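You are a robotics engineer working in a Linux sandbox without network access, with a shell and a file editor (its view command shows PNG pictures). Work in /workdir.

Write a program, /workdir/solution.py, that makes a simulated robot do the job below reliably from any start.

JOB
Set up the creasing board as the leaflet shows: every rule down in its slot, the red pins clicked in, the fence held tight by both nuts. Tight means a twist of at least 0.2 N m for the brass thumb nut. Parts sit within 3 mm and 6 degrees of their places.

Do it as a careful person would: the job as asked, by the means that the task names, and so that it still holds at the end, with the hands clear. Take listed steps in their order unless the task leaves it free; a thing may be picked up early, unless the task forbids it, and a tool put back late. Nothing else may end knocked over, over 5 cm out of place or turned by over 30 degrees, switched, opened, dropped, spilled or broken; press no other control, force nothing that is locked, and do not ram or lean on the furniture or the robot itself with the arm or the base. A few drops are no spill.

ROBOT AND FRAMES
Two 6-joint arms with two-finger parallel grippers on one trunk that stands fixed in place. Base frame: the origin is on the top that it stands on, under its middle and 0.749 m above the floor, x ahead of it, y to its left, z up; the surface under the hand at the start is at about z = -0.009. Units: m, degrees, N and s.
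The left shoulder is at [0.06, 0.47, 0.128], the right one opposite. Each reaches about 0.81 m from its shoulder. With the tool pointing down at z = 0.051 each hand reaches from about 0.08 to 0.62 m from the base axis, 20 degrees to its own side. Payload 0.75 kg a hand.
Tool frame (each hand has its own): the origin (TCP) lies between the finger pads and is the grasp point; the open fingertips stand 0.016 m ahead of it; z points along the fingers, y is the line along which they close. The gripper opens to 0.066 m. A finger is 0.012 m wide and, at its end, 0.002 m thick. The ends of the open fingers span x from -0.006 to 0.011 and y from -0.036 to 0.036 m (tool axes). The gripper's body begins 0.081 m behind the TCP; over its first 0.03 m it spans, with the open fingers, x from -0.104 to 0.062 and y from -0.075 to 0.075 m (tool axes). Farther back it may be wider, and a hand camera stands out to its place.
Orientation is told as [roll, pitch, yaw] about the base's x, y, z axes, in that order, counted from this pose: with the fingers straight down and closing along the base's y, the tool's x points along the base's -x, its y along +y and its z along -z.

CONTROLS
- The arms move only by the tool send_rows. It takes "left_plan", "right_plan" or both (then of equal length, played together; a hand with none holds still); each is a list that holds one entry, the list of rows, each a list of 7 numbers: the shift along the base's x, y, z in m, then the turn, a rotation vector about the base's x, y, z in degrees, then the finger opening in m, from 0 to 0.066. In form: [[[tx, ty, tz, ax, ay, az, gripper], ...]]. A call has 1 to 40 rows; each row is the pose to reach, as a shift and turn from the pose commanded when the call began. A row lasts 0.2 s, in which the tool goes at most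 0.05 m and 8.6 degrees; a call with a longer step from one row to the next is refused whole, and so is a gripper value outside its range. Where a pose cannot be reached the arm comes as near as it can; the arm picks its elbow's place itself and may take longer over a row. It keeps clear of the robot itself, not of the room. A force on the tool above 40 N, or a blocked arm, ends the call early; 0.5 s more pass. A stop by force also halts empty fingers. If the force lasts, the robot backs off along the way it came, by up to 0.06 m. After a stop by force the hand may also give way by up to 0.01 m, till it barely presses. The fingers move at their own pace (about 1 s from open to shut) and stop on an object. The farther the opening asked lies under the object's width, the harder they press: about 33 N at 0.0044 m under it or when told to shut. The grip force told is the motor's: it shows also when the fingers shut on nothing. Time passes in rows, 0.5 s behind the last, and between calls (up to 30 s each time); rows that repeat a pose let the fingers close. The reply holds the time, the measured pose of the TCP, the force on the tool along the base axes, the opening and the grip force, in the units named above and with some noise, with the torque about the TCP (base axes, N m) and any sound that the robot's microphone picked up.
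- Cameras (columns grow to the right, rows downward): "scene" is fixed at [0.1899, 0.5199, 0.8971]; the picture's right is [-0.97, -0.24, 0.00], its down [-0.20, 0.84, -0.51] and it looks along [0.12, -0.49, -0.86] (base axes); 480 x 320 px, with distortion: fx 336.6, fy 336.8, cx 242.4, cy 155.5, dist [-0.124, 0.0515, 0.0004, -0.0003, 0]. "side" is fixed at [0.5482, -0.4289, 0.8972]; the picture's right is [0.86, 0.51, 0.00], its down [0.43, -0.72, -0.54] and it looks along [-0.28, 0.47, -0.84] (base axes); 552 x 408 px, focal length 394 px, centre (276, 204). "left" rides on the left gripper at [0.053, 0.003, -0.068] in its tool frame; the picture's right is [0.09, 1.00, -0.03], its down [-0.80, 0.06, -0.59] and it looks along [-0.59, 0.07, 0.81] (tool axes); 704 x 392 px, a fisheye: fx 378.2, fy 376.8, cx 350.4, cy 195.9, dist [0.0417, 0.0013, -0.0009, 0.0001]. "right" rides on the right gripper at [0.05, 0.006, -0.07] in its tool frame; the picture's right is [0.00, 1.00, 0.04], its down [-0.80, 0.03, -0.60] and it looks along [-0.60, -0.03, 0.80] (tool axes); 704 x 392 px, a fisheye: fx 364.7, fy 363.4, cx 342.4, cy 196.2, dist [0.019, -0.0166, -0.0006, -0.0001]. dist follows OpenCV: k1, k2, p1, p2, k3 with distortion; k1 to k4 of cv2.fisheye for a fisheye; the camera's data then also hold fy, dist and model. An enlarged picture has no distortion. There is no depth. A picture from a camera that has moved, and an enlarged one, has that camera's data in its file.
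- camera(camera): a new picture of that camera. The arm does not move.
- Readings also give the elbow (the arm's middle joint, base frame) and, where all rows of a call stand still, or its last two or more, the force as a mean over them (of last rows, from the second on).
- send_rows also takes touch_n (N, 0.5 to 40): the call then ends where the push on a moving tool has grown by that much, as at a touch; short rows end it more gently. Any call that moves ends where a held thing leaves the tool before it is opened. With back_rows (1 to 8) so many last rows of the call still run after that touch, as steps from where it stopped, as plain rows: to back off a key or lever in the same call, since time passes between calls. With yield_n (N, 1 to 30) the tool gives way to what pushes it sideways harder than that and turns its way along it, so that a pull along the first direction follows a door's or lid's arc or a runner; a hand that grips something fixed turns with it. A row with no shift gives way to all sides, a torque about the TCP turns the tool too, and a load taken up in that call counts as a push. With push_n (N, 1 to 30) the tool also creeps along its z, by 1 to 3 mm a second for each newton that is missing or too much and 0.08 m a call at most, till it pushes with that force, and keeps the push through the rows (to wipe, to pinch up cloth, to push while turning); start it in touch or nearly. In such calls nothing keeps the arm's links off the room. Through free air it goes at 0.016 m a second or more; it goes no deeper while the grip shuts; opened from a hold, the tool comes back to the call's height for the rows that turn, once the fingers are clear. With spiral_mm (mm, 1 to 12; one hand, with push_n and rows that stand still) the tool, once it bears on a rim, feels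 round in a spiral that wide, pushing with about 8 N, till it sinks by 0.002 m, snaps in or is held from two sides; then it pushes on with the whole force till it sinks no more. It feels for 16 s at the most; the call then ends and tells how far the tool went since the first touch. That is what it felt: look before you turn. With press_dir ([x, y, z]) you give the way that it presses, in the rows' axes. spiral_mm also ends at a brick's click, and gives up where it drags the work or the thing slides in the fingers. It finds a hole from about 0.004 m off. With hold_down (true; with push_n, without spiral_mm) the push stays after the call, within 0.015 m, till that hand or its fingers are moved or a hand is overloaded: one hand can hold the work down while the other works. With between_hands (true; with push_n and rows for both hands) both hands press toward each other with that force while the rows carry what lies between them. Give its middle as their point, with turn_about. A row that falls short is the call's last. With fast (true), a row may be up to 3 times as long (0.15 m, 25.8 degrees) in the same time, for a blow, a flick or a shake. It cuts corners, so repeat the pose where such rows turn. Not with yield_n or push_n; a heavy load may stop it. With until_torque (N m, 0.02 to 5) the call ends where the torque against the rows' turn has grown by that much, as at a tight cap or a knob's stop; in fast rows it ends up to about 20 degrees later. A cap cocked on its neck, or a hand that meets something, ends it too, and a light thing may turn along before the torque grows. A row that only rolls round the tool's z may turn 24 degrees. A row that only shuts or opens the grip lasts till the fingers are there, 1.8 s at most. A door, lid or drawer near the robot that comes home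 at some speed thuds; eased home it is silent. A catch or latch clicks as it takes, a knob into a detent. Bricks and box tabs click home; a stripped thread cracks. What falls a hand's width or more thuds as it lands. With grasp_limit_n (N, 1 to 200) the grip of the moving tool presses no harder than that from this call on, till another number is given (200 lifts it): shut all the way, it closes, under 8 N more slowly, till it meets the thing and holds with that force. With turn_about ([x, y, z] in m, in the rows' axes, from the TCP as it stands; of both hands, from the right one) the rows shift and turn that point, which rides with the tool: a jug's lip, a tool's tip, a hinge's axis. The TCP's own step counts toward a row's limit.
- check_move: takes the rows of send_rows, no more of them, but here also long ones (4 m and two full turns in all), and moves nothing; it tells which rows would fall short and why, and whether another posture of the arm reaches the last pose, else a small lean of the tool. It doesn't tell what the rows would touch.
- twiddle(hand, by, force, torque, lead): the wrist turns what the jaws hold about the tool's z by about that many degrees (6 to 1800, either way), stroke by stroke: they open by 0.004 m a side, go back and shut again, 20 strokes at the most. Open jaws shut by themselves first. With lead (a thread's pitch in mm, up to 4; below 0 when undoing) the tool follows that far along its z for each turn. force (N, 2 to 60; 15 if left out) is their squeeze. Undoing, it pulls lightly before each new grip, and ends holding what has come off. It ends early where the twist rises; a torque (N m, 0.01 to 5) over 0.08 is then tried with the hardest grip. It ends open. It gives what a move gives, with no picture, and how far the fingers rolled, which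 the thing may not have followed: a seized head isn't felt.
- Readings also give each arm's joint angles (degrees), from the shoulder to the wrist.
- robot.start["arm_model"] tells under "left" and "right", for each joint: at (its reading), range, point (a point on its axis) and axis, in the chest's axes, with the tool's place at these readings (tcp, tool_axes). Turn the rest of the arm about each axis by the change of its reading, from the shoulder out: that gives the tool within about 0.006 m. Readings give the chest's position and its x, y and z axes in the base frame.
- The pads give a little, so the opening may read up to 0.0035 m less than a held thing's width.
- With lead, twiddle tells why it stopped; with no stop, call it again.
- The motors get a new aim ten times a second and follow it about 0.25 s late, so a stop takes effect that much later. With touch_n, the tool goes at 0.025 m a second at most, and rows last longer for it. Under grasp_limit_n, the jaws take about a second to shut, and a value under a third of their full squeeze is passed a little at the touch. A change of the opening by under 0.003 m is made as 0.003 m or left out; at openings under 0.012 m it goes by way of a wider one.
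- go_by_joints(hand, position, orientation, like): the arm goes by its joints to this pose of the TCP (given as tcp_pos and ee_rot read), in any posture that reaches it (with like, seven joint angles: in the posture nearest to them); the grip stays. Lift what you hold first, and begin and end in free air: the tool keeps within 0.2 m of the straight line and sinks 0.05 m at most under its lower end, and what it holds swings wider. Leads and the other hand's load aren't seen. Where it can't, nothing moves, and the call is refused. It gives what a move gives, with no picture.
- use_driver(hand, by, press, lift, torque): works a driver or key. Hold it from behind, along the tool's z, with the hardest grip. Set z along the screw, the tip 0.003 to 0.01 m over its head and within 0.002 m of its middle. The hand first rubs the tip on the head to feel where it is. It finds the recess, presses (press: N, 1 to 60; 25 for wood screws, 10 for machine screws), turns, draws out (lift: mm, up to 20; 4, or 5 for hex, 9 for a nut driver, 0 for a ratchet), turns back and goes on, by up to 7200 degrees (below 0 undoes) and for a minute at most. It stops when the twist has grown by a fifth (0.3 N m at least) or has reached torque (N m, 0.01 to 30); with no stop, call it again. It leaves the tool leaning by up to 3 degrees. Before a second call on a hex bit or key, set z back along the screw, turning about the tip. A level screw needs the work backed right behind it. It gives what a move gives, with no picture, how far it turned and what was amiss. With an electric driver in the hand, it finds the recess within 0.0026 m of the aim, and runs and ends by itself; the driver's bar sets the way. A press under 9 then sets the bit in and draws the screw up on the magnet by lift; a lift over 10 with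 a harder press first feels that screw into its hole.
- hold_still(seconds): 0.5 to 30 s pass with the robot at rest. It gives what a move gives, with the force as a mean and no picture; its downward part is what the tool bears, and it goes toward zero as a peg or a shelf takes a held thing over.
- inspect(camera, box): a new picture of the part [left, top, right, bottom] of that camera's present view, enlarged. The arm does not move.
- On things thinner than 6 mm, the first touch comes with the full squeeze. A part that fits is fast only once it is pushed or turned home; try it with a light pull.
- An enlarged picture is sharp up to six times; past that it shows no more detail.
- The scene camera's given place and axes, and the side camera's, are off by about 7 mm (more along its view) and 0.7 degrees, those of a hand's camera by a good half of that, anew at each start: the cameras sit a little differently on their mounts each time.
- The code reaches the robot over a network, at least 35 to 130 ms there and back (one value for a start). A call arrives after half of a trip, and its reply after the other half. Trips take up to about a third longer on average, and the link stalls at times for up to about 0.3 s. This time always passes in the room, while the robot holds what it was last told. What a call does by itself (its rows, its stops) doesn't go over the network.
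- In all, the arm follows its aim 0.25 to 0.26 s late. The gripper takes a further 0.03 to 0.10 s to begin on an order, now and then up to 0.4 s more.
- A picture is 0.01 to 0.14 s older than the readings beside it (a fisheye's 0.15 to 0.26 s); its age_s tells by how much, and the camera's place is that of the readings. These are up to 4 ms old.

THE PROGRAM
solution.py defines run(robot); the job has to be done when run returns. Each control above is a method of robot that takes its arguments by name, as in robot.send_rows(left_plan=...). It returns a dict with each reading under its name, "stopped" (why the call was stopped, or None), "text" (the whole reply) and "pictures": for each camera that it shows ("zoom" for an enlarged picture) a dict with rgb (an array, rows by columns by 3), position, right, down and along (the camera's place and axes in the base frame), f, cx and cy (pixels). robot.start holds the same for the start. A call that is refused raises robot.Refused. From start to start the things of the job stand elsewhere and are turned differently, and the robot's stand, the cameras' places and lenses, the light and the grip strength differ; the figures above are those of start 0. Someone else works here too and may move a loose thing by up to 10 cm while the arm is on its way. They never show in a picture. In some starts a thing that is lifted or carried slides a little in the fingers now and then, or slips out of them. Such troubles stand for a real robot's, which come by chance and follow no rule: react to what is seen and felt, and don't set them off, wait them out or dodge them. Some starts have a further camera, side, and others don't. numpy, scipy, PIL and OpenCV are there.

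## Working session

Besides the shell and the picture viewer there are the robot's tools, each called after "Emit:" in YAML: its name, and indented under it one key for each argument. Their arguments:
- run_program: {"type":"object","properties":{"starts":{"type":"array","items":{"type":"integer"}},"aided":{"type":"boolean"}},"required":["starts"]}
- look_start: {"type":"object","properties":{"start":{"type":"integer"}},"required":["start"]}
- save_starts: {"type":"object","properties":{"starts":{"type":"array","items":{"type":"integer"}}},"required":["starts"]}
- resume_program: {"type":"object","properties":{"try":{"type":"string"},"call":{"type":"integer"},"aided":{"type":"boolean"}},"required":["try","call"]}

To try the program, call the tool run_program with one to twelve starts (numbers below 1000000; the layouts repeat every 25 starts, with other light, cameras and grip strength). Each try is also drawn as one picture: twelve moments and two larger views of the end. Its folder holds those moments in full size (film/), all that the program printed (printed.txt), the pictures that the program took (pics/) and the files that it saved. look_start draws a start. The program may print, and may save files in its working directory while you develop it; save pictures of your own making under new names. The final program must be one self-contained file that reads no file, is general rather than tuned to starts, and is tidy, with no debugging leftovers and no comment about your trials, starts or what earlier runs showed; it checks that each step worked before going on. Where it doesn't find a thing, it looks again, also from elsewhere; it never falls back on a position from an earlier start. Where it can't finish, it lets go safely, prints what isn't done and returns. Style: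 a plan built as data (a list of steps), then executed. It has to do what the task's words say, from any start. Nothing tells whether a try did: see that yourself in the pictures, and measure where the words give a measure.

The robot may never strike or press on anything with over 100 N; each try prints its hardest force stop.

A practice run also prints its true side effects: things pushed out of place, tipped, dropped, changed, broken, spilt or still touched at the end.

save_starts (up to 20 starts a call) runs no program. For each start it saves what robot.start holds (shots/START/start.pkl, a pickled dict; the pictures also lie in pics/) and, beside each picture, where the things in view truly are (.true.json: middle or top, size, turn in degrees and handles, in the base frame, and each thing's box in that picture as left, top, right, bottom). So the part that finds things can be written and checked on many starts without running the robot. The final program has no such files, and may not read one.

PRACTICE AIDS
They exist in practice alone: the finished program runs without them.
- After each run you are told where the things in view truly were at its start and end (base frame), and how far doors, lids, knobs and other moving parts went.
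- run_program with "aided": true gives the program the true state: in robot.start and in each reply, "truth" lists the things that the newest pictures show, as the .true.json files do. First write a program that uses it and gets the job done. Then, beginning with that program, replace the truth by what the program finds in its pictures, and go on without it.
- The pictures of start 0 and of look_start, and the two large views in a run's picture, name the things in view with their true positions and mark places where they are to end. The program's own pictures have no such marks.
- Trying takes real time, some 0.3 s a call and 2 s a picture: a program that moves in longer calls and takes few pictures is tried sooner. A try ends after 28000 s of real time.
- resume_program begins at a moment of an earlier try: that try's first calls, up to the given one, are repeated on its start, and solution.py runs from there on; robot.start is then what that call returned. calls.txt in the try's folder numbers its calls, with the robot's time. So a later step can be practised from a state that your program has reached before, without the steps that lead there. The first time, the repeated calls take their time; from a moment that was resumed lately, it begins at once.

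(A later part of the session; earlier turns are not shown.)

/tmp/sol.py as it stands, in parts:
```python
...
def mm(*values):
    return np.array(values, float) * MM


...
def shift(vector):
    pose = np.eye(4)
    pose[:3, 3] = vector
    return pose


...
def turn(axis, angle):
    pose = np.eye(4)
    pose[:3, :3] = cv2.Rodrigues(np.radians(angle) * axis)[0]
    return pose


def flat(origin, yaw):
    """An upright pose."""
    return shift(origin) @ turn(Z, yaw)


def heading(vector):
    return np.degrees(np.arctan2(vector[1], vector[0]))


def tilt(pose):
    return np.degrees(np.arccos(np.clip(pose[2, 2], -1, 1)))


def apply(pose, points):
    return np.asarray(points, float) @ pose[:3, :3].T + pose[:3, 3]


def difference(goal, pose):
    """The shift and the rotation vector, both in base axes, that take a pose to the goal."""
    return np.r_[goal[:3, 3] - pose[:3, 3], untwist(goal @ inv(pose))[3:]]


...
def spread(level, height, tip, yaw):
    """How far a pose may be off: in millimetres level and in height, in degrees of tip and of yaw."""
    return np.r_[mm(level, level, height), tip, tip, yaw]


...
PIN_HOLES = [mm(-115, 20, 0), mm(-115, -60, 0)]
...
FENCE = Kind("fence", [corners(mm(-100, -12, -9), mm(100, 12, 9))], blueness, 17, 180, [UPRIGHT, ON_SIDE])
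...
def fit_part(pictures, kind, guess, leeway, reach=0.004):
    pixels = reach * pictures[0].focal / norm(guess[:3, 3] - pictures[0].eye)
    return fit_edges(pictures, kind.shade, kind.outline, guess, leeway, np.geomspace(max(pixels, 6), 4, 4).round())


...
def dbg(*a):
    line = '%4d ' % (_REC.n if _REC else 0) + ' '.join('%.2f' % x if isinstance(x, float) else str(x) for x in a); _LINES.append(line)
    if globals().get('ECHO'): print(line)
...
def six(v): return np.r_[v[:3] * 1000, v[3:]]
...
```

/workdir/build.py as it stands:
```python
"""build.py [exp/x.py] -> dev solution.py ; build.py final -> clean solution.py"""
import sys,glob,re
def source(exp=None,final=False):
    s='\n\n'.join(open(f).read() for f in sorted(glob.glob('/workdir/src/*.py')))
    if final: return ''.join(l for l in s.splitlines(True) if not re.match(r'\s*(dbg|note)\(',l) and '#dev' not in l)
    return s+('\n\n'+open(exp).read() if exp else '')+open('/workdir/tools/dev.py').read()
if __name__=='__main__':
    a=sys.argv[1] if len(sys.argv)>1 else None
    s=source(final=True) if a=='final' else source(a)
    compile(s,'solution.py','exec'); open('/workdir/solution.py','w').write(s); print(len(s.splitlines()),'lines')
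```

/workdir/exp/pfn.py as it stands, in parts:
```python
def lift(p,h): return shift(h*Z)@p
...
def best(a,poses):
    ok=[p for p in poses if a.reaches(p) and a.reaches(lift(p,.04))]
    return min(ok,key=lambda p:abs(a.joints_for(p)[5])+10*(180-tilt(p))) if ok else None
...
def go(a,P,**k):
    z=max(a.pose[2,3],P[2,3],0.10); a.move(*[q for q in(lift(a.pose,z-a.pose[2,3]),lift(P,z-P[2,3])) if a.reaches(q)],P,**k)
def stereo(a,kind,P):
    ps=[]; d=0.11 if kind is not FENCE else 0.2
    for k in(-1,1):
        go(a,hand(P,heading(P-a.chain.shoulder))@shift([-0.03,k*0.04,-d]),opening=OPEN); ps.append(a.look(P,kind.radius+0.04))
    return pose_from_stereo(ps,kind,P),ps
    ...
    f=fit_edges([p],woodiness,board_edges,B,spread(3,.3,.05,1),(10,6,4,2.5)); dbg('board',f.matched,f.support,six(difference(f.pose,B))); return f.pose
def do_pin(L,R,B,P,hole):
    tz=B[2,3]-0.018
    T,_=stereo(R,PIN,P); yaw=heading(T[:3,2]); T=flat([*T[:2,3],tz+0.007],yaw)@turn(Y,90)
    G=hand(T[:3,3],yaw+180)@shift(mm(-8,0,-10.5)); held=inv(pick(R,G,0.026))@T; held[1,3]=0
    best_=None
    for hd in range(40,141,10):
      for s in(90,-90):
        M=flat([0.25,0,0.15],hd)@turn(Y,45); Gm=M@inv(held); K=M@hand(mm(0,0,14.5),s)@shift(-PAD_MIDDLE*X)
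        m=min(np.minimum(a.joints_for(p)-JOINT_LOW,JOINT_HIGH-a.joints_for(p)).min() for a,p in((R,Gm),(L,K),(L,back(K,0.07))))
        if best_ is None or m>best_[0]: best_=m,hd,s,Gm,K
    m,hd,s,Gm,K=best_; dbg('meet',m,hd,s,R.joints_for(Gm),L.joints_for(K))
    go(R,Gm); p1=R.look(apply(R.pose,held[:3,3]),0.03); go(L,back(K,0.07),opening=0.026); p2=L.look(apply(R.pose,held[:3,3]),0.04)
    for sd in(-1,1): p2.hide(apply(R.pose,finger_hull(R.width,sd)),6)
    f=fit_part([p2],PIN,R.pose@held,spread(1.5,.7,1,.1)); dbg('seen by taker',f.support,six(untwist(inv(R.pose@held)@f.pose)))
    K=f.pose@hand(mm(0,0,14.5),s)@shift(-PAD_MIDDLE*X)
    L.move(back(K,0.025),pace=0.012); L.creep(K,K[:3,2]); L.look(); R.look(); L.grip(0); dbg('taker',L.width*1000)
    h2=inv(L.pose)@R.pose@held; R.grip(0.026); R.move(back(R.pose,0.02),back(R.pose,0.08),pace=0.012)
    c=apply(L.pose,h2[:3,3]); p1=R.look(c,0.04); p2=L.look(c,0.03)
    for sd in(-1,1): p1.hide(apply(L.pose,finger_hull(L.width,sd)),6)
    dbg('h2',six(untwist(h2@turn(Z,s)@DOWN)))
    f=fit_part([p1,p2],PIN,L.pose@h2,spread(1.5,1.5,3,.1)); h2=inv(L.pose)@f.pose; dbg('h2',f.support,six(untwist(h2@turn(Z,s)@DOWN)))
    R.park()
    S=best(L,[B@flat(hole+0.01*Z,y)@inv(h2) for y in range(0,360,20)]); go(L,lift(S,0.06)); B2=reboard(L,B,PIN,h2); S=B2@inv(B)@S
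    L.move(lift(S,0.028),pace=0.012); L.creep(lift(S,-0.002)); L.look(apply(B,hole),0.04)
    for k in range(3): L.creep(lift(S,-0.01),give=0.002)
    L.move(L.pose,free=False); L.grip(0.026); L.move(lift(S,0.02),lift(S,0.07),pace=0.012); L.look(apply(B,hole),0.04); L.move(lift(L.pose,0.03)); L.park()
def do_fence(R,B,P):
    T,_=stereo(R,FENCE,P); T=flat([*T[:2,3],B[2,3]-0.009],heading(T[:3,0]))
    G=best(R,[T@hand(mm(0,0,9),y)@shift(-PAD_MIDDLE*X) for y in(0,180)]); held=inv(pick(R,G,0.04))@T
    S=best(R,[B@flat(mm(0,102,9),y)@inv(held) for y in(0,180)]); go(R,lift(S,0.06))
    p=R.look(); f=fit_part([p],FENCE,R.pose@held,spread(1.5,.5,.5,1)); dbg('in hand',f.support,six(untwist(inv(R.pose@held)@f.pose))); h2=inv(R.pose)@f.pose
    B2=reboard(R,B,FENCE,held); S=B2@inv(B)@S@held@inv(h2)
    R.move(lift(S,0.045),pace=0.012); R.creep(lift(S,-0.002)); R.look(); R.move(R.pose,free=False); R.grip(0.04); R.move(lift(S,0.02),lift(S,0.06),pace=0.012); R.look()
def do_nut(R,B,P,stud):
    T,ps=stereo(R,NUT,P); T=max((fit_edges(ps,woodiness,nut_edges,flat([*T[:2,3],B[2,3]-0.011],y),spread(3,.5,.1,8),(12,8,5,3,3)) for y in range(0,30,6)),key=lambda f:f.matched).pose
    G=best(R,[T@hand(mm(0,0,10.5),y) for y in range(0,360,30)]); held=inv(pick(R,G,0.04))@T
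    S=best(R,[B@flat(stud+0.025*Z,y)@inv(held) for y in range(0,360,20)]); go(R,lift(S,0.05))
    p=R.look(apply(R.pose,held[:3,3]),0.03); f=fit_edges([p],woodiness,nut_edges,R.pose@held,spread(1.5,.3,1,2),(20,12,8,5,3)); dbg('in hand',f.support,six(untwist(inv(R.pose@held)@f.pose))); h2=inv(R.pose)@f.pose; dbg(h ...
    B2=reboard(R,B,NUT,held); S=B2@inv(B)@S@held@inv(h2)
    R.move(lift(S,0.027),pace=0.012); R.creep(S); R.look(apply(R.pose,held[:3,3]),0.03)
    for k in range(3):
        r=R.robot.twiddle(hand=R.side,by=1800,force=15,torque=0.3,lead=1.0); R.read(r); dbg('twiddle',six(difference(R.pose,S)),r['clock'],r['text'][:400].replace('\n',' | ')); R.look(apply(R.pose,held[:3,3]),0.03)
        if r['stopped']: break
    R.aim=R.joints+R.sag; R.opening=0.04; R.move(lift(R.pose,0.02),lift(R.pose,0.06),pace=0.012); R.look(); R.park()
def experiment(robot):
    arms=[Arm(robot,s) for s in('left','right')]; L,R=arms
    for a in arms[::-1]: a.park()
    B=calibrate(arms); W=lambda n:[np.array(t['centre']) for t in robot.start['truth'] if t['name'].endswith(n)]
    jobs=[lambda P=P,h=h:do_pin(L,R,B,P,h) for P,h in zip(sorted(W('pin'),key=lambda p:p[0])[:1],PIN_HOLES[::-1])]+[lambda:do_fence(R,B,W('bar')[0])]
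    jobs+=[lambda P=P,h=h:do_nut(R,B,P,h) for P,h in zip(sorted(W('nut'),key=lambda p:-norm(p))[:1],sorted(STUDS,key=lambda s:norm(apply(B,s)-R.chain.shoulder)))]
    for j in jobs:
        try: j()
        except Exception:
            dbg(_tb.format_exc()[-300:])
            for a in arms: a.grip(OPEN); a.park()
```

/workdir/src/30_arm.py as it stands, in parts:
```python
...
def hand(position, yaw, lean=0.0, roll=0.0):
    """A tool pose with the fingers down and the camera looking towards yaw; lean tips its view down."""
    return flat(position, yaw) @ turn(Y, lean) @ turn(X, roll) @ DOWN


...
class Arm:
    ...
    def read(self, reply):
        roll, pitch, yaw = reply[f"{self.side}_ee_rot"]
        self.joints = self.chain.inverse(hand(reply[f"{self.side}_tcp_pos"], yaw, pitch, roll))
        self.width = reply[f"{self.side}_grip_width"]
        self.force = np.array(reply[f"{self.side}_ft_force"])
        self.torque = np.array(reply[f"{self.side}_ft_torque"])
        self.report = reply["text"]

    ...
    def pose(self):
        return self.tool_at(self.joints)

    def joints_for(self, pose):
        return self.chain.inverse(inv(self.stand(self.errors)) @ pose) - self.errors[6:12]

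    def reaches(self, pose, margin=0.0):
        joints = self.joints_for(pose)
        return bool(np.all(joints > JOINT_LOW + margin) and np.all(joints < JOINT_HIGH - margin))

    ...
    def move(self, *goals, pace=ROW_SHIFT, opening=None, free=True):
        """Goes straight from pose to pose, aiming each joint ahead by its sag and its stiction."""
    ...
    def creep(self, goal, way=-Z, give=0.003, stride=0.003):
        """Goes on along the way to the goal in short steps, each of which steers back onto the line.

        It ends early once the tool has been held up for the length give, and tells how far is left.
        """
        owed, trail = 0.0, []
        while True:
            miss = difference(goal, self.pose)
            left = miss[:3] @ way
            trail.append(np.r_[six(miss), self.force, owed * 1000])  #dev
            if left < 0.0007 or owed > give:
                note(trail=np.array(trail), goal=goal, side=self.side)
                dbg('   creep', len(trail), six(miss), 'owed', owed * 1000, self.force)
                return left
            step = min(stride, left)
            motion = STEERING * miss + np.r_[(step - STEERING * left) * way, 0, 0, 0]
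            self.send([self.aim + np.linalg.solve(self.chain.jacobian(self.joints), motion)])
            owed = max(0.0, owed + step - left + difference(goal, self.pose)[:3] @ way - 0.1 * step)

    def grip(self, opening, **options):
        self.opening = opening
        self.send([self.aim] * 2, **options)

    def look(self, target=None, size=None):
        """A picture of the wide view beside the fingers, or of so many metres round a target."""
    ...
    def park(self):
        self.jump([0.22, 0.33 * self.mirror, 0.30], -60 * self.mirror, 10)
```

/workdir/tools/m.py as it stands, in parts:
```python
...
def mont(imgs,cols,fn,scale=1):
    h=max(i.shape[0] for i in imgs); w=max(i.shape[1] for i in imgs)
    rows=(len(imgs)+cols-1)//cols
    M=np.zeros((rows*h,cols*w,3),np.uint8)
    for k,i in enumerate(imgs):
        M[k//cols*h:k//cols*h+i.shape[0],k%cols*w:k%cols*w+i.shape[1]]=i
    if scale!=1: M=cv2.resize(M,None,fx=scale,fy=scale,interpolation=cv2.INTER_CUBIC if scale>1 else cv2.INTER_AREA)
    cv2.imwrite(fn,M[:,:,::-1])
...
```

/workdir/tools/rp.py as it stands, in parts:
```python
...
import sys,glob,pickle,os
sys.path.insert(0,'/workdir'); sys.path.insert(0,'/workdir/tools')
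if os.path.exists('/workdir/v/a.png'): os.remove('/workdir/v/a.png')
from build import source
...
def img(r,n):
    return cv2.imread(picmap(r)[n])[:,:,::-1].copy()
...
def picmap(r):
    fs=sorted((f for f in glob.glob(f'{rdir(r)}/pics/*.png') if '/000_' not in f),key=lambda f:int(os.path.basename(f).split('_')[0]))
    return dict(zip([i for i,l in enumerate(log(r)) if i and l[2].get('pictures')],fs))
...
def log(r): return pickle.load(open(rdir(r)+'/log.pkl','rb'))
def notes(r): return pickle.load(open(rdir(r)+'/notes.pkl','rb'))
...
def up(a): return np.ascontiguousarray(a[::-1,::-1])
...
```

```bash
cd /workdir && for s in 3 13 19; do echo == $s; awk '$1>52 || $1!~/^[0-9]+$/' runs/018_start$s/dbg.txt | grep -v -E 'fingers|worst|errors|view ' | cut -c1-330; done
```

```text
== 3
  55 stereo red pin [0.9  0.61 0.61] [ 271.   -189.12    5.44] tilt 88.47
  63    creep 7 [-0.3  -0.1  -0.45  0.08  0.19  0.01] owed 0.70 [0.9 2.  4.7]
  64 grip 12.50 [-0.01  0.   -0.2   0.1  -0.03  0.  ]
  65 meet 29.86 40 -90 [  78.23    8.63  105.46  -44.62   37.86 -109.66] [-51.26  27.25  75.72 -44.59  78.1   10.18]
  70 seen by taker 0.90 [ 0.92 -0.17 -0.87  0.72 -0.65  0.  ]
  81    creep 11 [ 0.36  0.73 -0.45  0.03  0.07  0.  ] owed 0.00 [1.6 0.4 3.1]
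  84 taker 12.50
  88 h2 [ 2.93 -1.06 12.9   0.69 -0.75  0.16]
  88 h2 0.58 [ 3.73  0.   12.83  0.46 -3.76  0.15]
  91 board 134 0.99 [-0.27  0.65 -0.47 -0.    0.02 -0.01]
 101    creep 10 [-0.1   0.77 -7.71  0.27  0.3   0.11] owed 3.63 [-0.9  0.3  9.5]
 104    creep 3 [  0.1    0.68 -14.     0.34   0.37   0.1 ] owed 3.69 [-1.   0.4 14.7]
 106    ! {'heard': 'snap'}
 107    creep 4 [ -0.16   0.74 -10.03   0.32  -0.06  -0.1 ] owed 4.13 [-2.4  1.5 20.3]
 111    creep 5 [-0.85  1.28 -2.99  0.4   0.16 -0.02] owed 3.76 [-1.2  3.1 22.7]
 121 stereo fence [0.75 0.69] [ 207.01 -135.92   10.35] tilt 3.87
 129    creep 7 [ 0.38  0.54 -0.2   0.51  0.04  0.2 ] owed 0.00 [0.6 1.  3.2]
 130 grip 23.60 [ 0.29  0.31  0.    0.11 -0.1  -0.1 ]
 133 in hand 0.80 [-0.   -0.23 -0.71 -0.05  0.24 -0.19]
 134 board 59 1.00 [-0.04  0.29 -0.15  0.    0.01 -0.05]
 144    creep 10 [ -0.52  -1.09 -28.58  -0.16   0.07   0.  ] owed 3.90 [ 0.1  3.3 14.6]
 153 stereo thumb nut [0.89 0.75] [ 113.38 -180.62    5.91] tilt 3.32
 162    creep 8 [-0.06 -0.54  0.42 -0.13  0.18  0.12] owed 0.00 [1.4 1.1 4.7]
 163 grip 25.10 [-0.4  -0.11 -0.51 -0.1   0.1   0.  ]
 166 in hand 0.46 [-0.38  0.43  0.03 -0.12 -0.55 -0.47]
 166 [0.02 0.07 9.54]
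 167 board 36 0.67 [-0.03  0.77 -0.1  -0.02  0.   -0.03]
 170    creep 3 [ -1.16  -2.31 -27.28  -0.53  -0.    -0.12] owed 3.37 [ 1.   3.2 12.4]
 172    STOP the grip shut on nothing
 172 twiddle [ 3.89  1.28 29.67  0.51 -0.1  29.81] 287.20 clock: 287.2 | left_tcp_pos: [0.2213, 0.3272, 0.2964] | left_ee_rot: [-0.2, 10.7, -60.3] | left_ft_force: [0.5, 0.3, 0.8] | left_mean force: [0.53, -0.1, -0.04] | left_ft_torque: [-0.05, 0.03, 0.0] | left_grip_width: 0.0255 | left_gripper_force: 0.0 | left_joint angles: [
 176 cpu 9.22
== 13
  55 stereo red pin [0.94 0.56 0.56] [ 433.62 -125.25   -2.14] tilt 89.30
  62    creep 6 [ 1.82 -1.02 -0.57 -0.12 -0.18  0.04] owed 0.00 [2.9 2.3 3.2]
  63 grip 12.20 [ 0.31 -0.31 -0.2   0.09  0.03 -0.  ]
  64 meet 32.56 40 -90 [  78.19    8.25  105.4   -45.84   40.56 -111.75] [-50.5   27.02  75.55 -47.77  79.58   8.13]
  69 seen by taker 0.94 [ 1.05 -0.43 -0.48 -0.26 -0.25  0.  ]
  73    creep 4 [-10.38  -7.94 -15.6    0.14   0.34  -0.28] owed 4.60 [ 3.1 -4.1  1.3]
  76 taker 0.00
  77    ! {'heard': 'thud'}
  80 h2 [ 4.09  0.26 34.28  0.42  0.69 -0.45]
  80 h2 0.00 [ 4.09  0.26 34.28  0.42  0.69 -0.45]
  83 board 125 0.98 [ 0.    0.04  0.17 -0.01 -0.01 -0.01]
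  96    creep 13 [ 1.45  0.38  1.83  0.31 -0.23  0.17] owed 0.00 [ 1.4 -3.5  3.6]
 100    creep 4 [ 1.41 -0.36  1.21  0.11 -0.14  0.21] owed 0.00 [-2.2  4.1  2.2]
 100    creep 1 [ 1.41 -0.36  1.21  0.11 -0.14  0.21] owed 0.00 [-2.2  4.1  2.2]
 100    creep 1 [ 1.41 -0.36  1.21  0.11 -0.14  0.21] owed 0.00 [-2.2  4.1  2.2]
 110 stereo fence [0.89 0.86] [294.58 -69.71   2.22] tilt 1.43
 117    creep 6 [ 0.87 -0.15  0.2   0.15 -0.31 -0.08] owed 0.00 [-4.2 -4.5  1.8]
 118 grip 23.50 [ 0.31 -0.01  0.01  0.09  0.03 -0.  ]
 119                                ~~~~^^^^^^^^
  File "solution.py", line 785, in lift
    def lift(p,h): return shift(h*Z)@p
                          ~~~~~~~~~~^~
ValueError: matmul: Input operand 1 does not have enough dimensions (has 0, gufunc core with signature (n?,k),(k,m?)->(n?,m?) requires 1)

 127 stereo thumb nut [0.88 0.76] [ 231.34 -260.27   -0.1 ] tilt 2.94
 135    creep 7 [-0.31  0.06 -0.21 -0.04  0.07 -0.17] owed 0.00 [0.8 1.2 5.1]
 136 grip 25.20 [-0.29 -0.33 -0.7   0.06  0.08 -0.1 ]
 139 in hand 0.44 [ 0.19 -0.4   0.2  -0.35  0.3   0.48]
 139 [-0.02 -0.11  9.81]
 140 board 163 0.98 [ 0.15  0.12  0.23  0.02  0.04 -0.04]
 147    creep 7 [  0.9   -0.14 -15.98  -0.49   0.12   0.02] owed 4.53 [1.7 7.2 3.1]
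 149    STOP the grip shut on nothing
 149 twiddle [  -0.97   -1.1    12.84    0.14    2.07 -173.61] 237.00 clock: 237.0 | left_tcp_pos: [0.2219, 0.3285, 0.2966] | left_ee_rot: [-0.3, 10.7, -60.2] | left_ft_force: [5.0, -4.2, 4.0] | left_mean force: [4.14, -4.3, 4.26] | left_ft_torque: [0.02, -0.11, -0.03] | left_grip_width: 0.066 | left_gripper_force: 0.0 | left_jo
 153 cpu 9.33
== 19
  55 stereo red pin [0.91 0.54 0.54] [ 337.67 -215.41    3.55] tilt 89.92
  64    creep 7 [ 0.11  0.01 -0.58  0.05 -0.1   0.12] owed 0.00 [-0.2 -0.2  3.5]
  65 grip 12.60 [-0.1  -0.1  -0.5  -0.   -0.01  0.3 ]
  66 meet 31.66 140 90 [50.35 27.61 76.61 45.28 80.65 77.56] [-79.01   8.74 103.59  44.34  39.66  22.61]
  70 seen by taker 0.77 [ 1.19  0.29 -0.21  0.31 -0.4  -0.  ]
  80    creep 10 [-0.79 -0.91  1.56 -0.38  0.05  0.02] owed 0.00 [-2.   8.3  0.5]
  83 taker 12.60
  87 h2 [ 2.22  0.55 12.98 -0.01 -0.1   0.25]
  87 h2 0.70 [ 2.36  0.23 14.04 -0.43  0.46  0.25]
  90 board 127 1.00 [-0.15  0.24 -0.2  -0.02  0.01 -0.02]
 100    creep 10 [ 0.16 -0.15 -6.03 -0.08  0.26  0.25] owed 3.74 [-0.8  1.9 10.6]
 102    creep 2 [ -0.03  -0.57 -13.51   0.26   0.06   0.25] owed 2.18 [-5.4  4.9 13.1]
 104    creep 3 [ -2.21   0.96 -12.13   0.56   0.57   0.16] owed 4.02 [-0.3  1.6 16.1]
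 105    creep 2 [ -2.11   1.06 -12.13   0.48   0.63   0.06] owed 2.71 [-4.   4.2 17.9]
 111 ],P,**k)
                                    ~~~~~~^^^^^^^^^^^^^^^^^^^^^^^^^^^^^^^^^^^^^^^^^^^^^^^^^^^^^^^^^^^^^^^^^^^^^^^^^^^^^^^^^^
  File "solution.py", line 420, in move
    raise Trouble(f"a pose is out of the {self.side} arm's reach")
<run_path>.Trouble: a pose is out of the right arm's reach

 119 stereo thumb nut [0.87 0.75] [ 375.19 -259.22    4.98] tilt 3.78
 128    creep 8 [-0.39 -0.37 -0.04 -0.    0.13 -0.25] owed 0.79 [1.5 1.3 4. ]
 129 grip 25.20 [-0.3 -0.1 -0.3  0.   0.  -0.3]
 132 in hand 0.20 [-0.52 -0.02  0.1  -0.6   0.03 -0.56]
 132 [ 0.68  0.04 10.14]
 133 board 64 1.00 [ 0.08  0.16 -0.03 -0.01  0.01 -0.03]
 143    creep 10 [-0.22  0.61 -6.25 -0.04  0.18  0.12] owed 3.91 [ 0.9  4.3 12.7]
 145    STOP the arm has no room for the strokes
 145 twiddle [  -0.06   -0.32   10.35   -1.59    1.8  -179.41] 241.80 clock: 241.8 | left_tcp_pos: [0.2217, 0.3281, 0.2972] | left_ee_rot: [-0.1, 10.5, -60.0] | left_ft_force: [1.9, -2.5, 2.4] | left_ft_torque: [-0.17, -0.2, -0.04] | left_grip_width: 0.0656 | left_gripper_force: 0.1 | left_joint angles: [43.8, -19.4, 0.0, 97.3, 
 146 .06),pace=0.012); R.look(); R.park()
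                                          ~~~~~~^^^^^^^^^^^^^^^^^^^^^^^^^^^^^^^^^^^^^^^^^^^^^^^^
  File "solution.py", line 420, in move
    raise Trouble(f"a pose is out of the {self.side} arm's reach")
<run_path>.Trouble: a pose is out of the right arm's reach

 150 cpu 8.85
```

View /workdir/runs/018_start3/film.png

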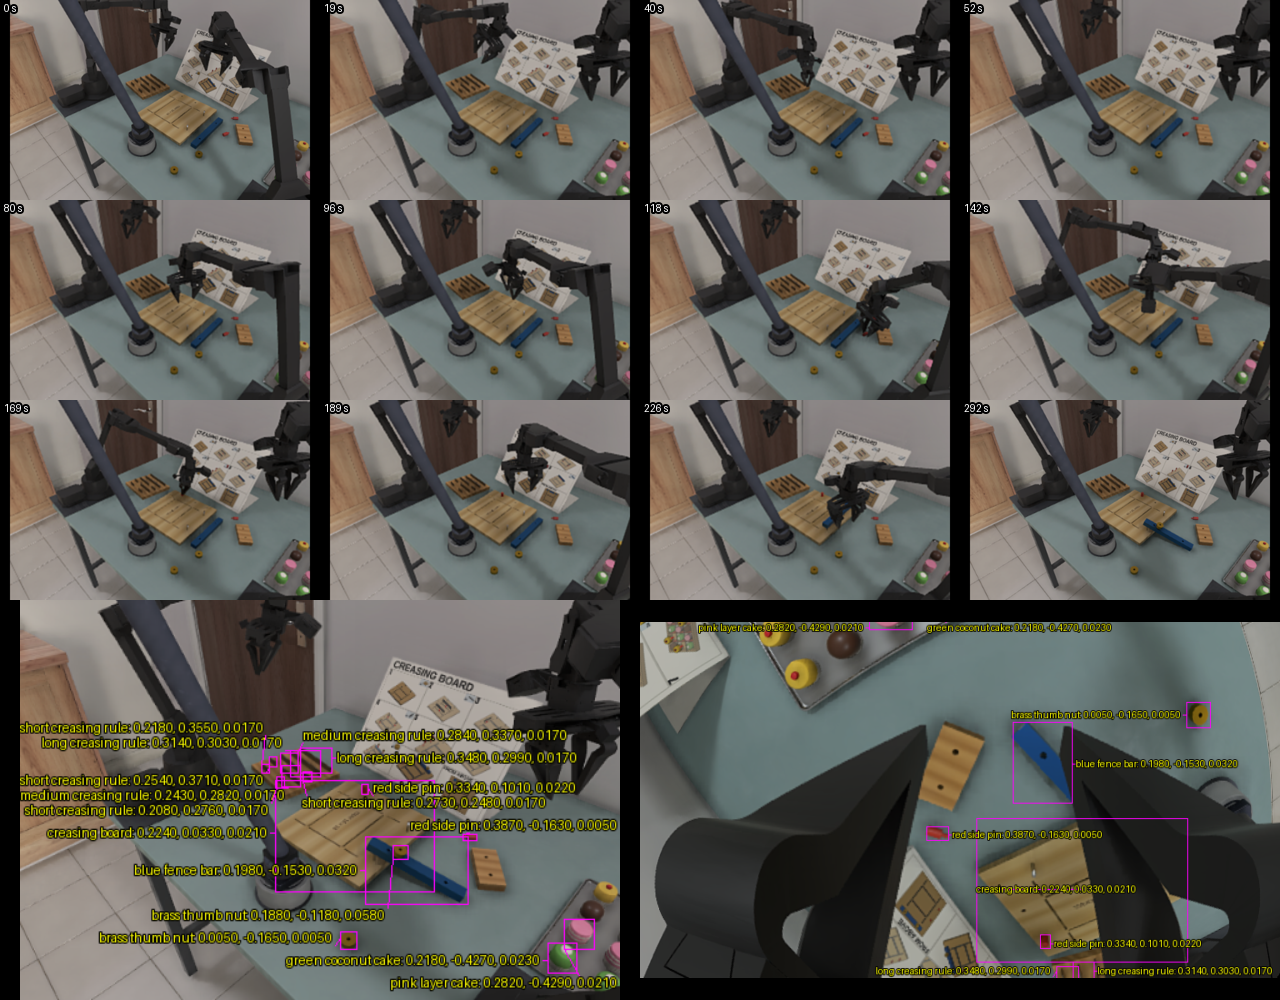

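```bash
cd /workdir && cat > tools/show.py <<'E'
"""show.py run first last [cols scale]: montage of the pictures taken in calls first..last"""
import sys; sys.path.insert(0,'/workdir/tools')
from rp import *
r=sys.argv[1]; ns=[n for n in picmap(r) if int(sys.argv[2])<=n<=int(sys.argv[3])]
ims=[cv2.putText(up(img(r,n)),str(n),(10,690),0,1.6,(255,255,0),3) for n in ns]
cols=int(sys.argv[4]) if len(sys.argv)>4 else min(5,len(ims))
mont(ims,cols,'/workdir/v/a.png',float(sys.argv[5]) if len(sys.argv)>5 else min(0.6,1.9/cols))
E
python3 tools/show.py 018_start3 66 117; python3 - <<'E'
import sys; sys.path.insert(0,'/workdir/tools')
import pickle, numpy as np
np.set_printoptions(precision=1,suppress=True,linewidth=200)
for s in(3,13,19):
    L=pickle.load(open(f'/workdir/runs/018_start{s}/log.pkl','rb'))
    for i,(n,k,r) in enumerate(L):
        if n=='twiddle': print(s,[l for l in r['text'].split('\n') if not l.startswith(('left_','chest','right_ft','right_el'))], L[i-2][2]['right_joint angles'])
N=pickle.load(open(f'/workdir/runs/018_start13/notes.pkl','rb'))
for n in N:
    if 'trail' in n and n['n'] in(62,73,96,147): print(n['n']); print(n['trail'][:,[0,1,2,6,7,8,9]])
E
```

```text
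3 ['clock: 287.2', 'right_tcp_pos: [0.1739, -0.0728, 0.0811]', 'right_ee_rot: [1.6, -1.3, 102.1]', 'right_mean force: [1.08, 3.64, 0.9]', 'right_grip_width: 0.0', 'right_gripper_force: 0.1', 'right_joint angles: [73.0, 15.4, 0.0, 98.3, 2.2, 66.0, -30.0]', 'fingers rolled: 150.0', 'strokes: 2', 'stopped: the grip shut on nothing'] [73.4, 15.5, 0.0, 98.6, 2.2, 65.3, 0.0]
13 ['clock: 237.0', 'right_tcp_pos: [0.1715, 0.0398, 0.06]', 'right_ee_rot: [-1.4, -1.3, -94.0]', 'right_mean force: [0.94, 3.62, 1.59]', 'right_grip_width: 0.0', 'right_gripper_force: 26.0', 'right_joint angles: [77.2, 38.7, 0.0, 63.8, 1.3, 78.9, 170.9]', 'fingers rolled: 150.0', 'strokes: 2', 'stopped: the grip shut on nothing'] [77.3, 38.7, 0.0, 63.2, 1.1, 79.4, -2.6]
19 ['clock: 241.8', 'right_tcp_pos: [0.249, 0.0174, 0.0584]', 'right_ee_rot: [-0.4, -0.7, -106.3]', 'right_grip_width: 0.0262', 'right_gripper_force: 14.9', 'right_joint angles: [68.7, 38.4, 0.0, 64.7, 0.3, 77.6, 174.8]', 'fingers rolled: 223.0', 'strokes: 5', 'stopped: the arm has no room for the strokes'] [68.9, 38.5, 0.0, 65.4, -0.3, 76.7, -4.1]
62
[[ -1.    1.1 -17.9   1.6   1.9   3.2   0. ]
 [ -0.4   1.1 -14.2   1.9   1.3   4.5   0. ]
 [  0.1   0.1 -11.4   1.4   2.2   4.8   0. ]
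 [  0.2  -0.9  -8.2   1.2   1.6   4.3   0. ]
 [  0.3  -0.9  -4.5   0.9   0.4   4.2   0. ]
 [  1.8  -1.   -0.6   2.9   2.3   3.2   0. ]]
73
[[-12.6 -11.2 -16.9   9.6 -10.1   1.9   0. ]
 [-11.9  -9.4 -16.    4.3  -4.4   0.1   0.9]
 [ -9.8  -8.7 -15.9   7.1  -6.4   1.3   2.1]
 [-10.4  -7.9 -15.6   3.1  -4.1   1.3   4.6]]
96
[[ -0.9  -0.  -32.5   3.9  -6.5   3.4   0. ]
 [ -0.6  -0.  -31.7   0.8  -1.6   3.7   1.9]
 [  0.    0.5 -29.6   0.8  -1.    2.8   2.5]
 [  0.2  -0.1 -27.2   2.2  -2.8   4.3   2.8]
 [  0.1  -0.1 -23.    2.1  -2.7   2.9   1.3]
 [  0.5  -0.2 -20.8   3.1  -3.2   4.1   1.8]
 [ -0.4   0.6 -18.8   1.3  -1.7   3.9   2.5]
 [  0.3  -0.4 -14.7  -0.9   1.3   3.3   1. ]
 [ -0.2   0.5 -11.9   0.5  -0.4   3.7   1. ]
 [  0.1   0.1  -8.7   2.8  -2.9   3.2   0.5]
 [ -0.    0.3  -6.    1.2  -2.4   3.1   0.5]
 [  0.3  -0.3  -2.1   1.9  -2.5   4.7   0. ]
 [  1.5   0.4   1.8   1.4  -3.5   3.6   0. ]]
147
[[ -1.3  -2.9 -30.3   3.8  12.    1.6   0. ]
 [ -0.2  -1.1 -24.9   3.1  14.3   1.5   0. ]
 [  0.4  -0.7 -23.5   3.2  11.    0.1   1.3]
 [  0.7   0.1 -20.7   2.7  11.8   1.2   1.2]
 [  0.5   0.7 -17.2   4.   11.6   1.6   0.4]
 [  0.9   0.2 -16.2   1.4   9.5   1.8   2.1]
 [  0.9  -0.1 -16.    1.7   7.2   3.1   4.5]]
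```

View /workdir/v/a.png

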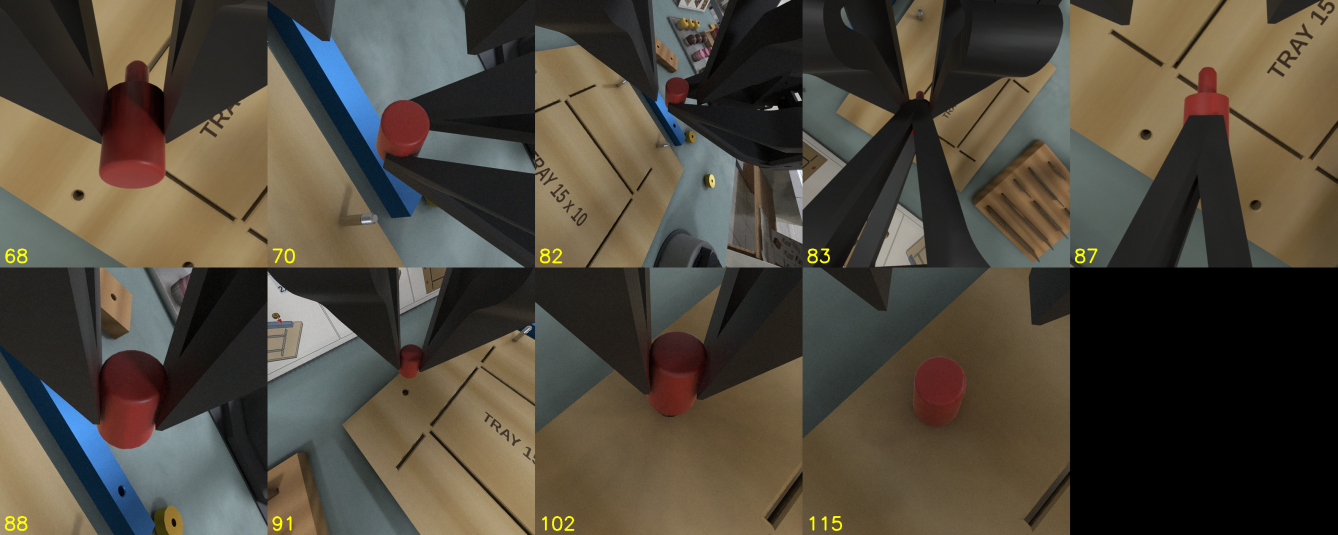

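```bash
cd /workdir
python3 - <<'E'
s=open('/workdir/src/30_arm.py').read()
s=s.replace("owed, trail = 0.0, []\n","owed, least_push = 0.0, np.inf\n        trail = []  #dev\n")
s=s.replace("            if left < 0.0007 or owed > give:\n","            least_push = min(least_push, -self.force @ way)\n            if left < 0.0007 or owed > give + (0.004 if -self.force @ way < least_push + 4 else 0):\n")
open('/workdir/src/30_arm.py','w').write(s)
s=open('/workdir/exp/pfn.py').read()
a=s.index("def do_pin"); b=s.index("def do_fence")
s=s[:a]+s[b:]
s=s.replace("T,_=stereo(R,FENCE,P); T=flat([*T[:2,3],B[2,3]-0.009],heading(T[:3,0]))",
"""go(R,hand(P,heading(P-R.chain.shoulder),-10)@shift([-0.03,0,-0.18])); p=R.look(P,0.16); t=[t for t in R.robot.log[-1][2]['truth'] if 'bar' in t['name']][0]
    f=fit_part([p],FENCE,flat([*t['centre'][:2],B[2,3]-0.009],t['yaw']),spread(8,.3,.1,3),0.012); T=f.pose; dbg('fence',f.support)""")
a=s.index("    for k in range(3):\n        r=R.robot.twiddle"); b=s.index("def experiment")
s=s[:a]+'''    axis=shift(apply(B2,stud)); rot=lambda P,d:axis@turn(Z,d)@inv(axis)@P
    span=max(d for d in range(15,151,15) if all(R.reaches(rot(lift(S,0.008),e)) and abs(R.joints_for(rot(S,e))[5]-R.joints_for(S)[5]+e)<30 for e in range(-d,d+1,15))); dbg('span',span,180-tilt(S))
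    z=R.pose[2,3]-S[2,3]; at=0; total=0
    for k in range(80):
        while at>-span:
            d=min(at+span,150 if z>0.002 else 30); at-=d; total+=d
            R.move(*[rot(lift(S,z-0.001),at+e) for e in np.arange(d-5,-1,-5)],free=False); e=difference(R.pose,rot(S,at)); z=e[2]
            dbg('turn',total,six(e),R.force,R.torque,R.width*1000)
            if e[5]>6: break
        if e[5]>6: break
        R.grip(0.036)
        if k%4==0: R.look(apply(R.pose,held[:3,3]),0.03); dbg([t['foot_top_z'] for t in R.robot.log[-1][2]['truth'] if 'nut' in t['name']])
        R.move(*[rot(lift(S,z),e) for e in range(at+5,span+1,5)]); at=span; R.grip(0); dbg('regrip',six(difference(R.pose,rot(S,at))),R.width*1000)
    R.grip(0.04); R.move(lift(R.pose,0.02),lift(R.pose,0.05),pace=0.012); R.look(); R.park()
'''+s[b:]
s=s.replace("G=best(R,[T@hand(mm(0,0,10.5),y) for y in range(0,360,30)])","lean=0 if R.reaches(B@hand(stud+0.08*Z,0)) or R.reaches(B@hand(stud+0.08*Z,90)) else -16; G=best(R,[T@hand(mm(0,0,0),y,lean)@shift(mm(0,0,-11.5)) for y in range(0,360,30)])")
s=s.replace("S=best(R,[B@flat(stud+0.025*Z,y)@inv(held) for y in range(0,360,20)])","S=best(R,[B@flat(stud+0.025*Z,y)@inv(held) for y in range(0,360,5)])")
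s=s.replace("[lambda P=P,h=h:do_pin(L,R,B,P,h) for P,h in zip(sorted(W('pin'),key=lambda p:p[0])[:1],PIN_HOLES[::-1])]+","")
s=s.replace("key=lambda p:-norm(p))[:1]","key=lambda p:-norm(p))")
open('/workdir/exp/fn.py','w').write(s)
E
python3 build.py exp/fn.py
```

```text
885 lines
```

Emit:
run_program:
  starts: [1,19]
  aided: true

```text
start 1: the program ran to its end; ended at 477 s after 242 calls; force stops 0; side effects: none; picture: runs/019_start1/film.png
truly, at the start (base frame, m): creasing board middle [0.341, 0.054, 0.015], turned -90.0 degrees; long creasing rule middle [0.362, 0.308, 0.012], turned 87.0 degrees; long creasing rule middle [0.328, 0.31, 0.012], turned 87.0 degrees; medium creasing rule middle [0.295, 0.342, 0.012], turned 87.0 degrees; medium creasing rule middle [0.258, 0.284, 0.012], turned 87.0 degrees; short creasing rule middle [0.291, 0.252, 0.012], turned 87.0 degrees; short creasing rule middle [0.263, 0.374, 0.012], turned 87.0 degrees; short creasing rule middle [0.228, 0.355, 0.012], turned 87.0 degrees; short creasing rule middle [0.224, 0.276, 0.012], turned 87.0 degrees; blue fence bar middle [0.318, -0.156, 0.002], turned 1.0 degrees; red side pin middle [0.39, -0.286, 0.0], turned -39.0 degrees; brass thumb nut middle [0.171, -0.265, 0.0], turned -36.0 degrees; red side pin middle [0.486, -0.218, 0.0], turned 154.0 degrees; brass thumb nut middle [0.275, -0.357, 0.0], turned 28.0 degrees; slotted rule holder middle [0.293, 0.312, 0.001], turned -93.0 degrees; pin holder middle [0.391, -0.229, 0.002], turned -89.0 degrees
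truly, at the end (base frame, m): creasing board middle [0.347, 0.06, 0.015], turned -87.0 degrees; long creasing rule middle [0.362, 0.308, 0.012], turned 87.0 degrees; long creasing rule middle [0.328, 0.31, 0.012], turned 87.0 degrees; medium creasing rule middle [0.295, 0.342, 0.012], turned 87.0 degrees; medium creasing rule middle [0.258, 0.284, 0.012], turned 87.0 degrees; short creasing rule middle [0.291, 0.252, 0.012], turned 87.0 degrees; short creasing rule middle [0.263, 0.374, 0.012], turned 87.0 degrees; short creasing rule middle [0.228, 0.355, 0.012], turned 87.0 degrees; short creasing rule middle [0.224, 0.276, 0.012], turned 87.0 degrees; blue fence bar middle [0.316, -0.152, 0.002], turned 4.0 degrees; red side pin middle [0.39, -0.286, 0.0], turned -39.0 degrees; brass thumb nut middle [0.171, -0.265, 0.0], turned -37.0 degrees; red side pin middle [0.486, -0.218, 0.0], turned 154.0 degrees; brass thumb nut middle [0.452, 0.006, 0.036], turned -32.0 degrees; green coconut cake middle [0.265, -0.446, 0.017], turned 91.0 degrees; slotted rule holder middle [0.293, 0.312, 0.001], turned -93.0 degrees

start 19: the program ran to its end; ended at 746 s after 360 calls; force stops 0; side effects: none; picture: runs/019_start19/film.png
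truly, at the start (base frame, m): creasing board middle [0.307, 0.121, 0.018], turned 180.0 degrees; long creasing rule middle [0.342, 0.393, 0.015], turned 77.0 degrees; long creasing rule middle [0.309, 0.401, 0.015], turned 77.0 degrees; medium creasing rule middle [0.283, 0.438, 0.015], turned 77.0 degrees; medium creasing rule middle [0.236, 0.387, 0.015], turned 77.0 degrees; short creasing rule middle [0.263, 0.35, 0.015], turned 77.0 degrees; short creasing rule middle [0.257, 0.475, 0.015], turned 77.0 degrees; short creasing rule middle [0.219, 0.463, 0.015], turned 77.0 degrees; short creasing rule middle [0.201, 0.385, 0.015], turned 77.0 degrees; blue fence bar middle [0.396, -0.044, 0.005], turned 174.0 degrees; red side pin middle [0.334, -0.221, 0.003], turned -112.0 degrees; brass thumb nut middle [0.111, -0.127, 0.003], turned 138.0 degrees; red side pin middle [0.382, -0.134, 0.019], turned 8.0 degrees; brass thumb nut middle [0.373, -0.26, 0.003], turned 70.0 degrees; slotted rule holder middle [0.276, 0.409, 0.004], turned -103.0 degrees; pin holder middle [0.358, -0.14, 0.005], turned -76.0 degrees
truly, at the end (base frame, m): creasing board middle [0.306, 0.115, 0.018], turned -179.0 degrees; long creasing rule middle [0.342, 0.393, 0.015], turned 77.0 degrees; long creasing rule middle [0.309, 0.401, 0.015], turned 77.0 degrees; medium creasing rule middle [0.283, 0.438, 0.015], turned 77.0 degrees; medium creasing rule middle [0.236, 0.387, 0.015], turned 77.0 degrees; short creasing rule middle [0.263, 0.35, 0.015], turned 77.0 degrees; short creasing rule middle [0.257, 0.475, 0.015], turned 77.0 degrees; short creasing rule middle [0.219, 0.463, 0.015], turned 77.0 degrees; short creasing rule middle [0.201, 0.385, 0.015], turned 77.0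 degrees; blue fence bar middle [0.338, -0.05, 0.005], turned 179.0 degrees; red side pin middle [0.334, -0.221, 0.003], turned -112.0 degrees; brass thumb nut middle [0.368, 0.014, 0.039], turned 101.0 degrees; red side pin middle [0.382, -0.134, 0.019], turned 8.0 degrees; brass thumb nut middle [0.248, 0.012, 0.039], turned 112.0 degrees; green coconut cake middle [0.218, -0.389, 0.021], turned 102.0 degrees; pink layer cake middle [0.281, -0.377, 0.019], turned 102.0 degrees
```

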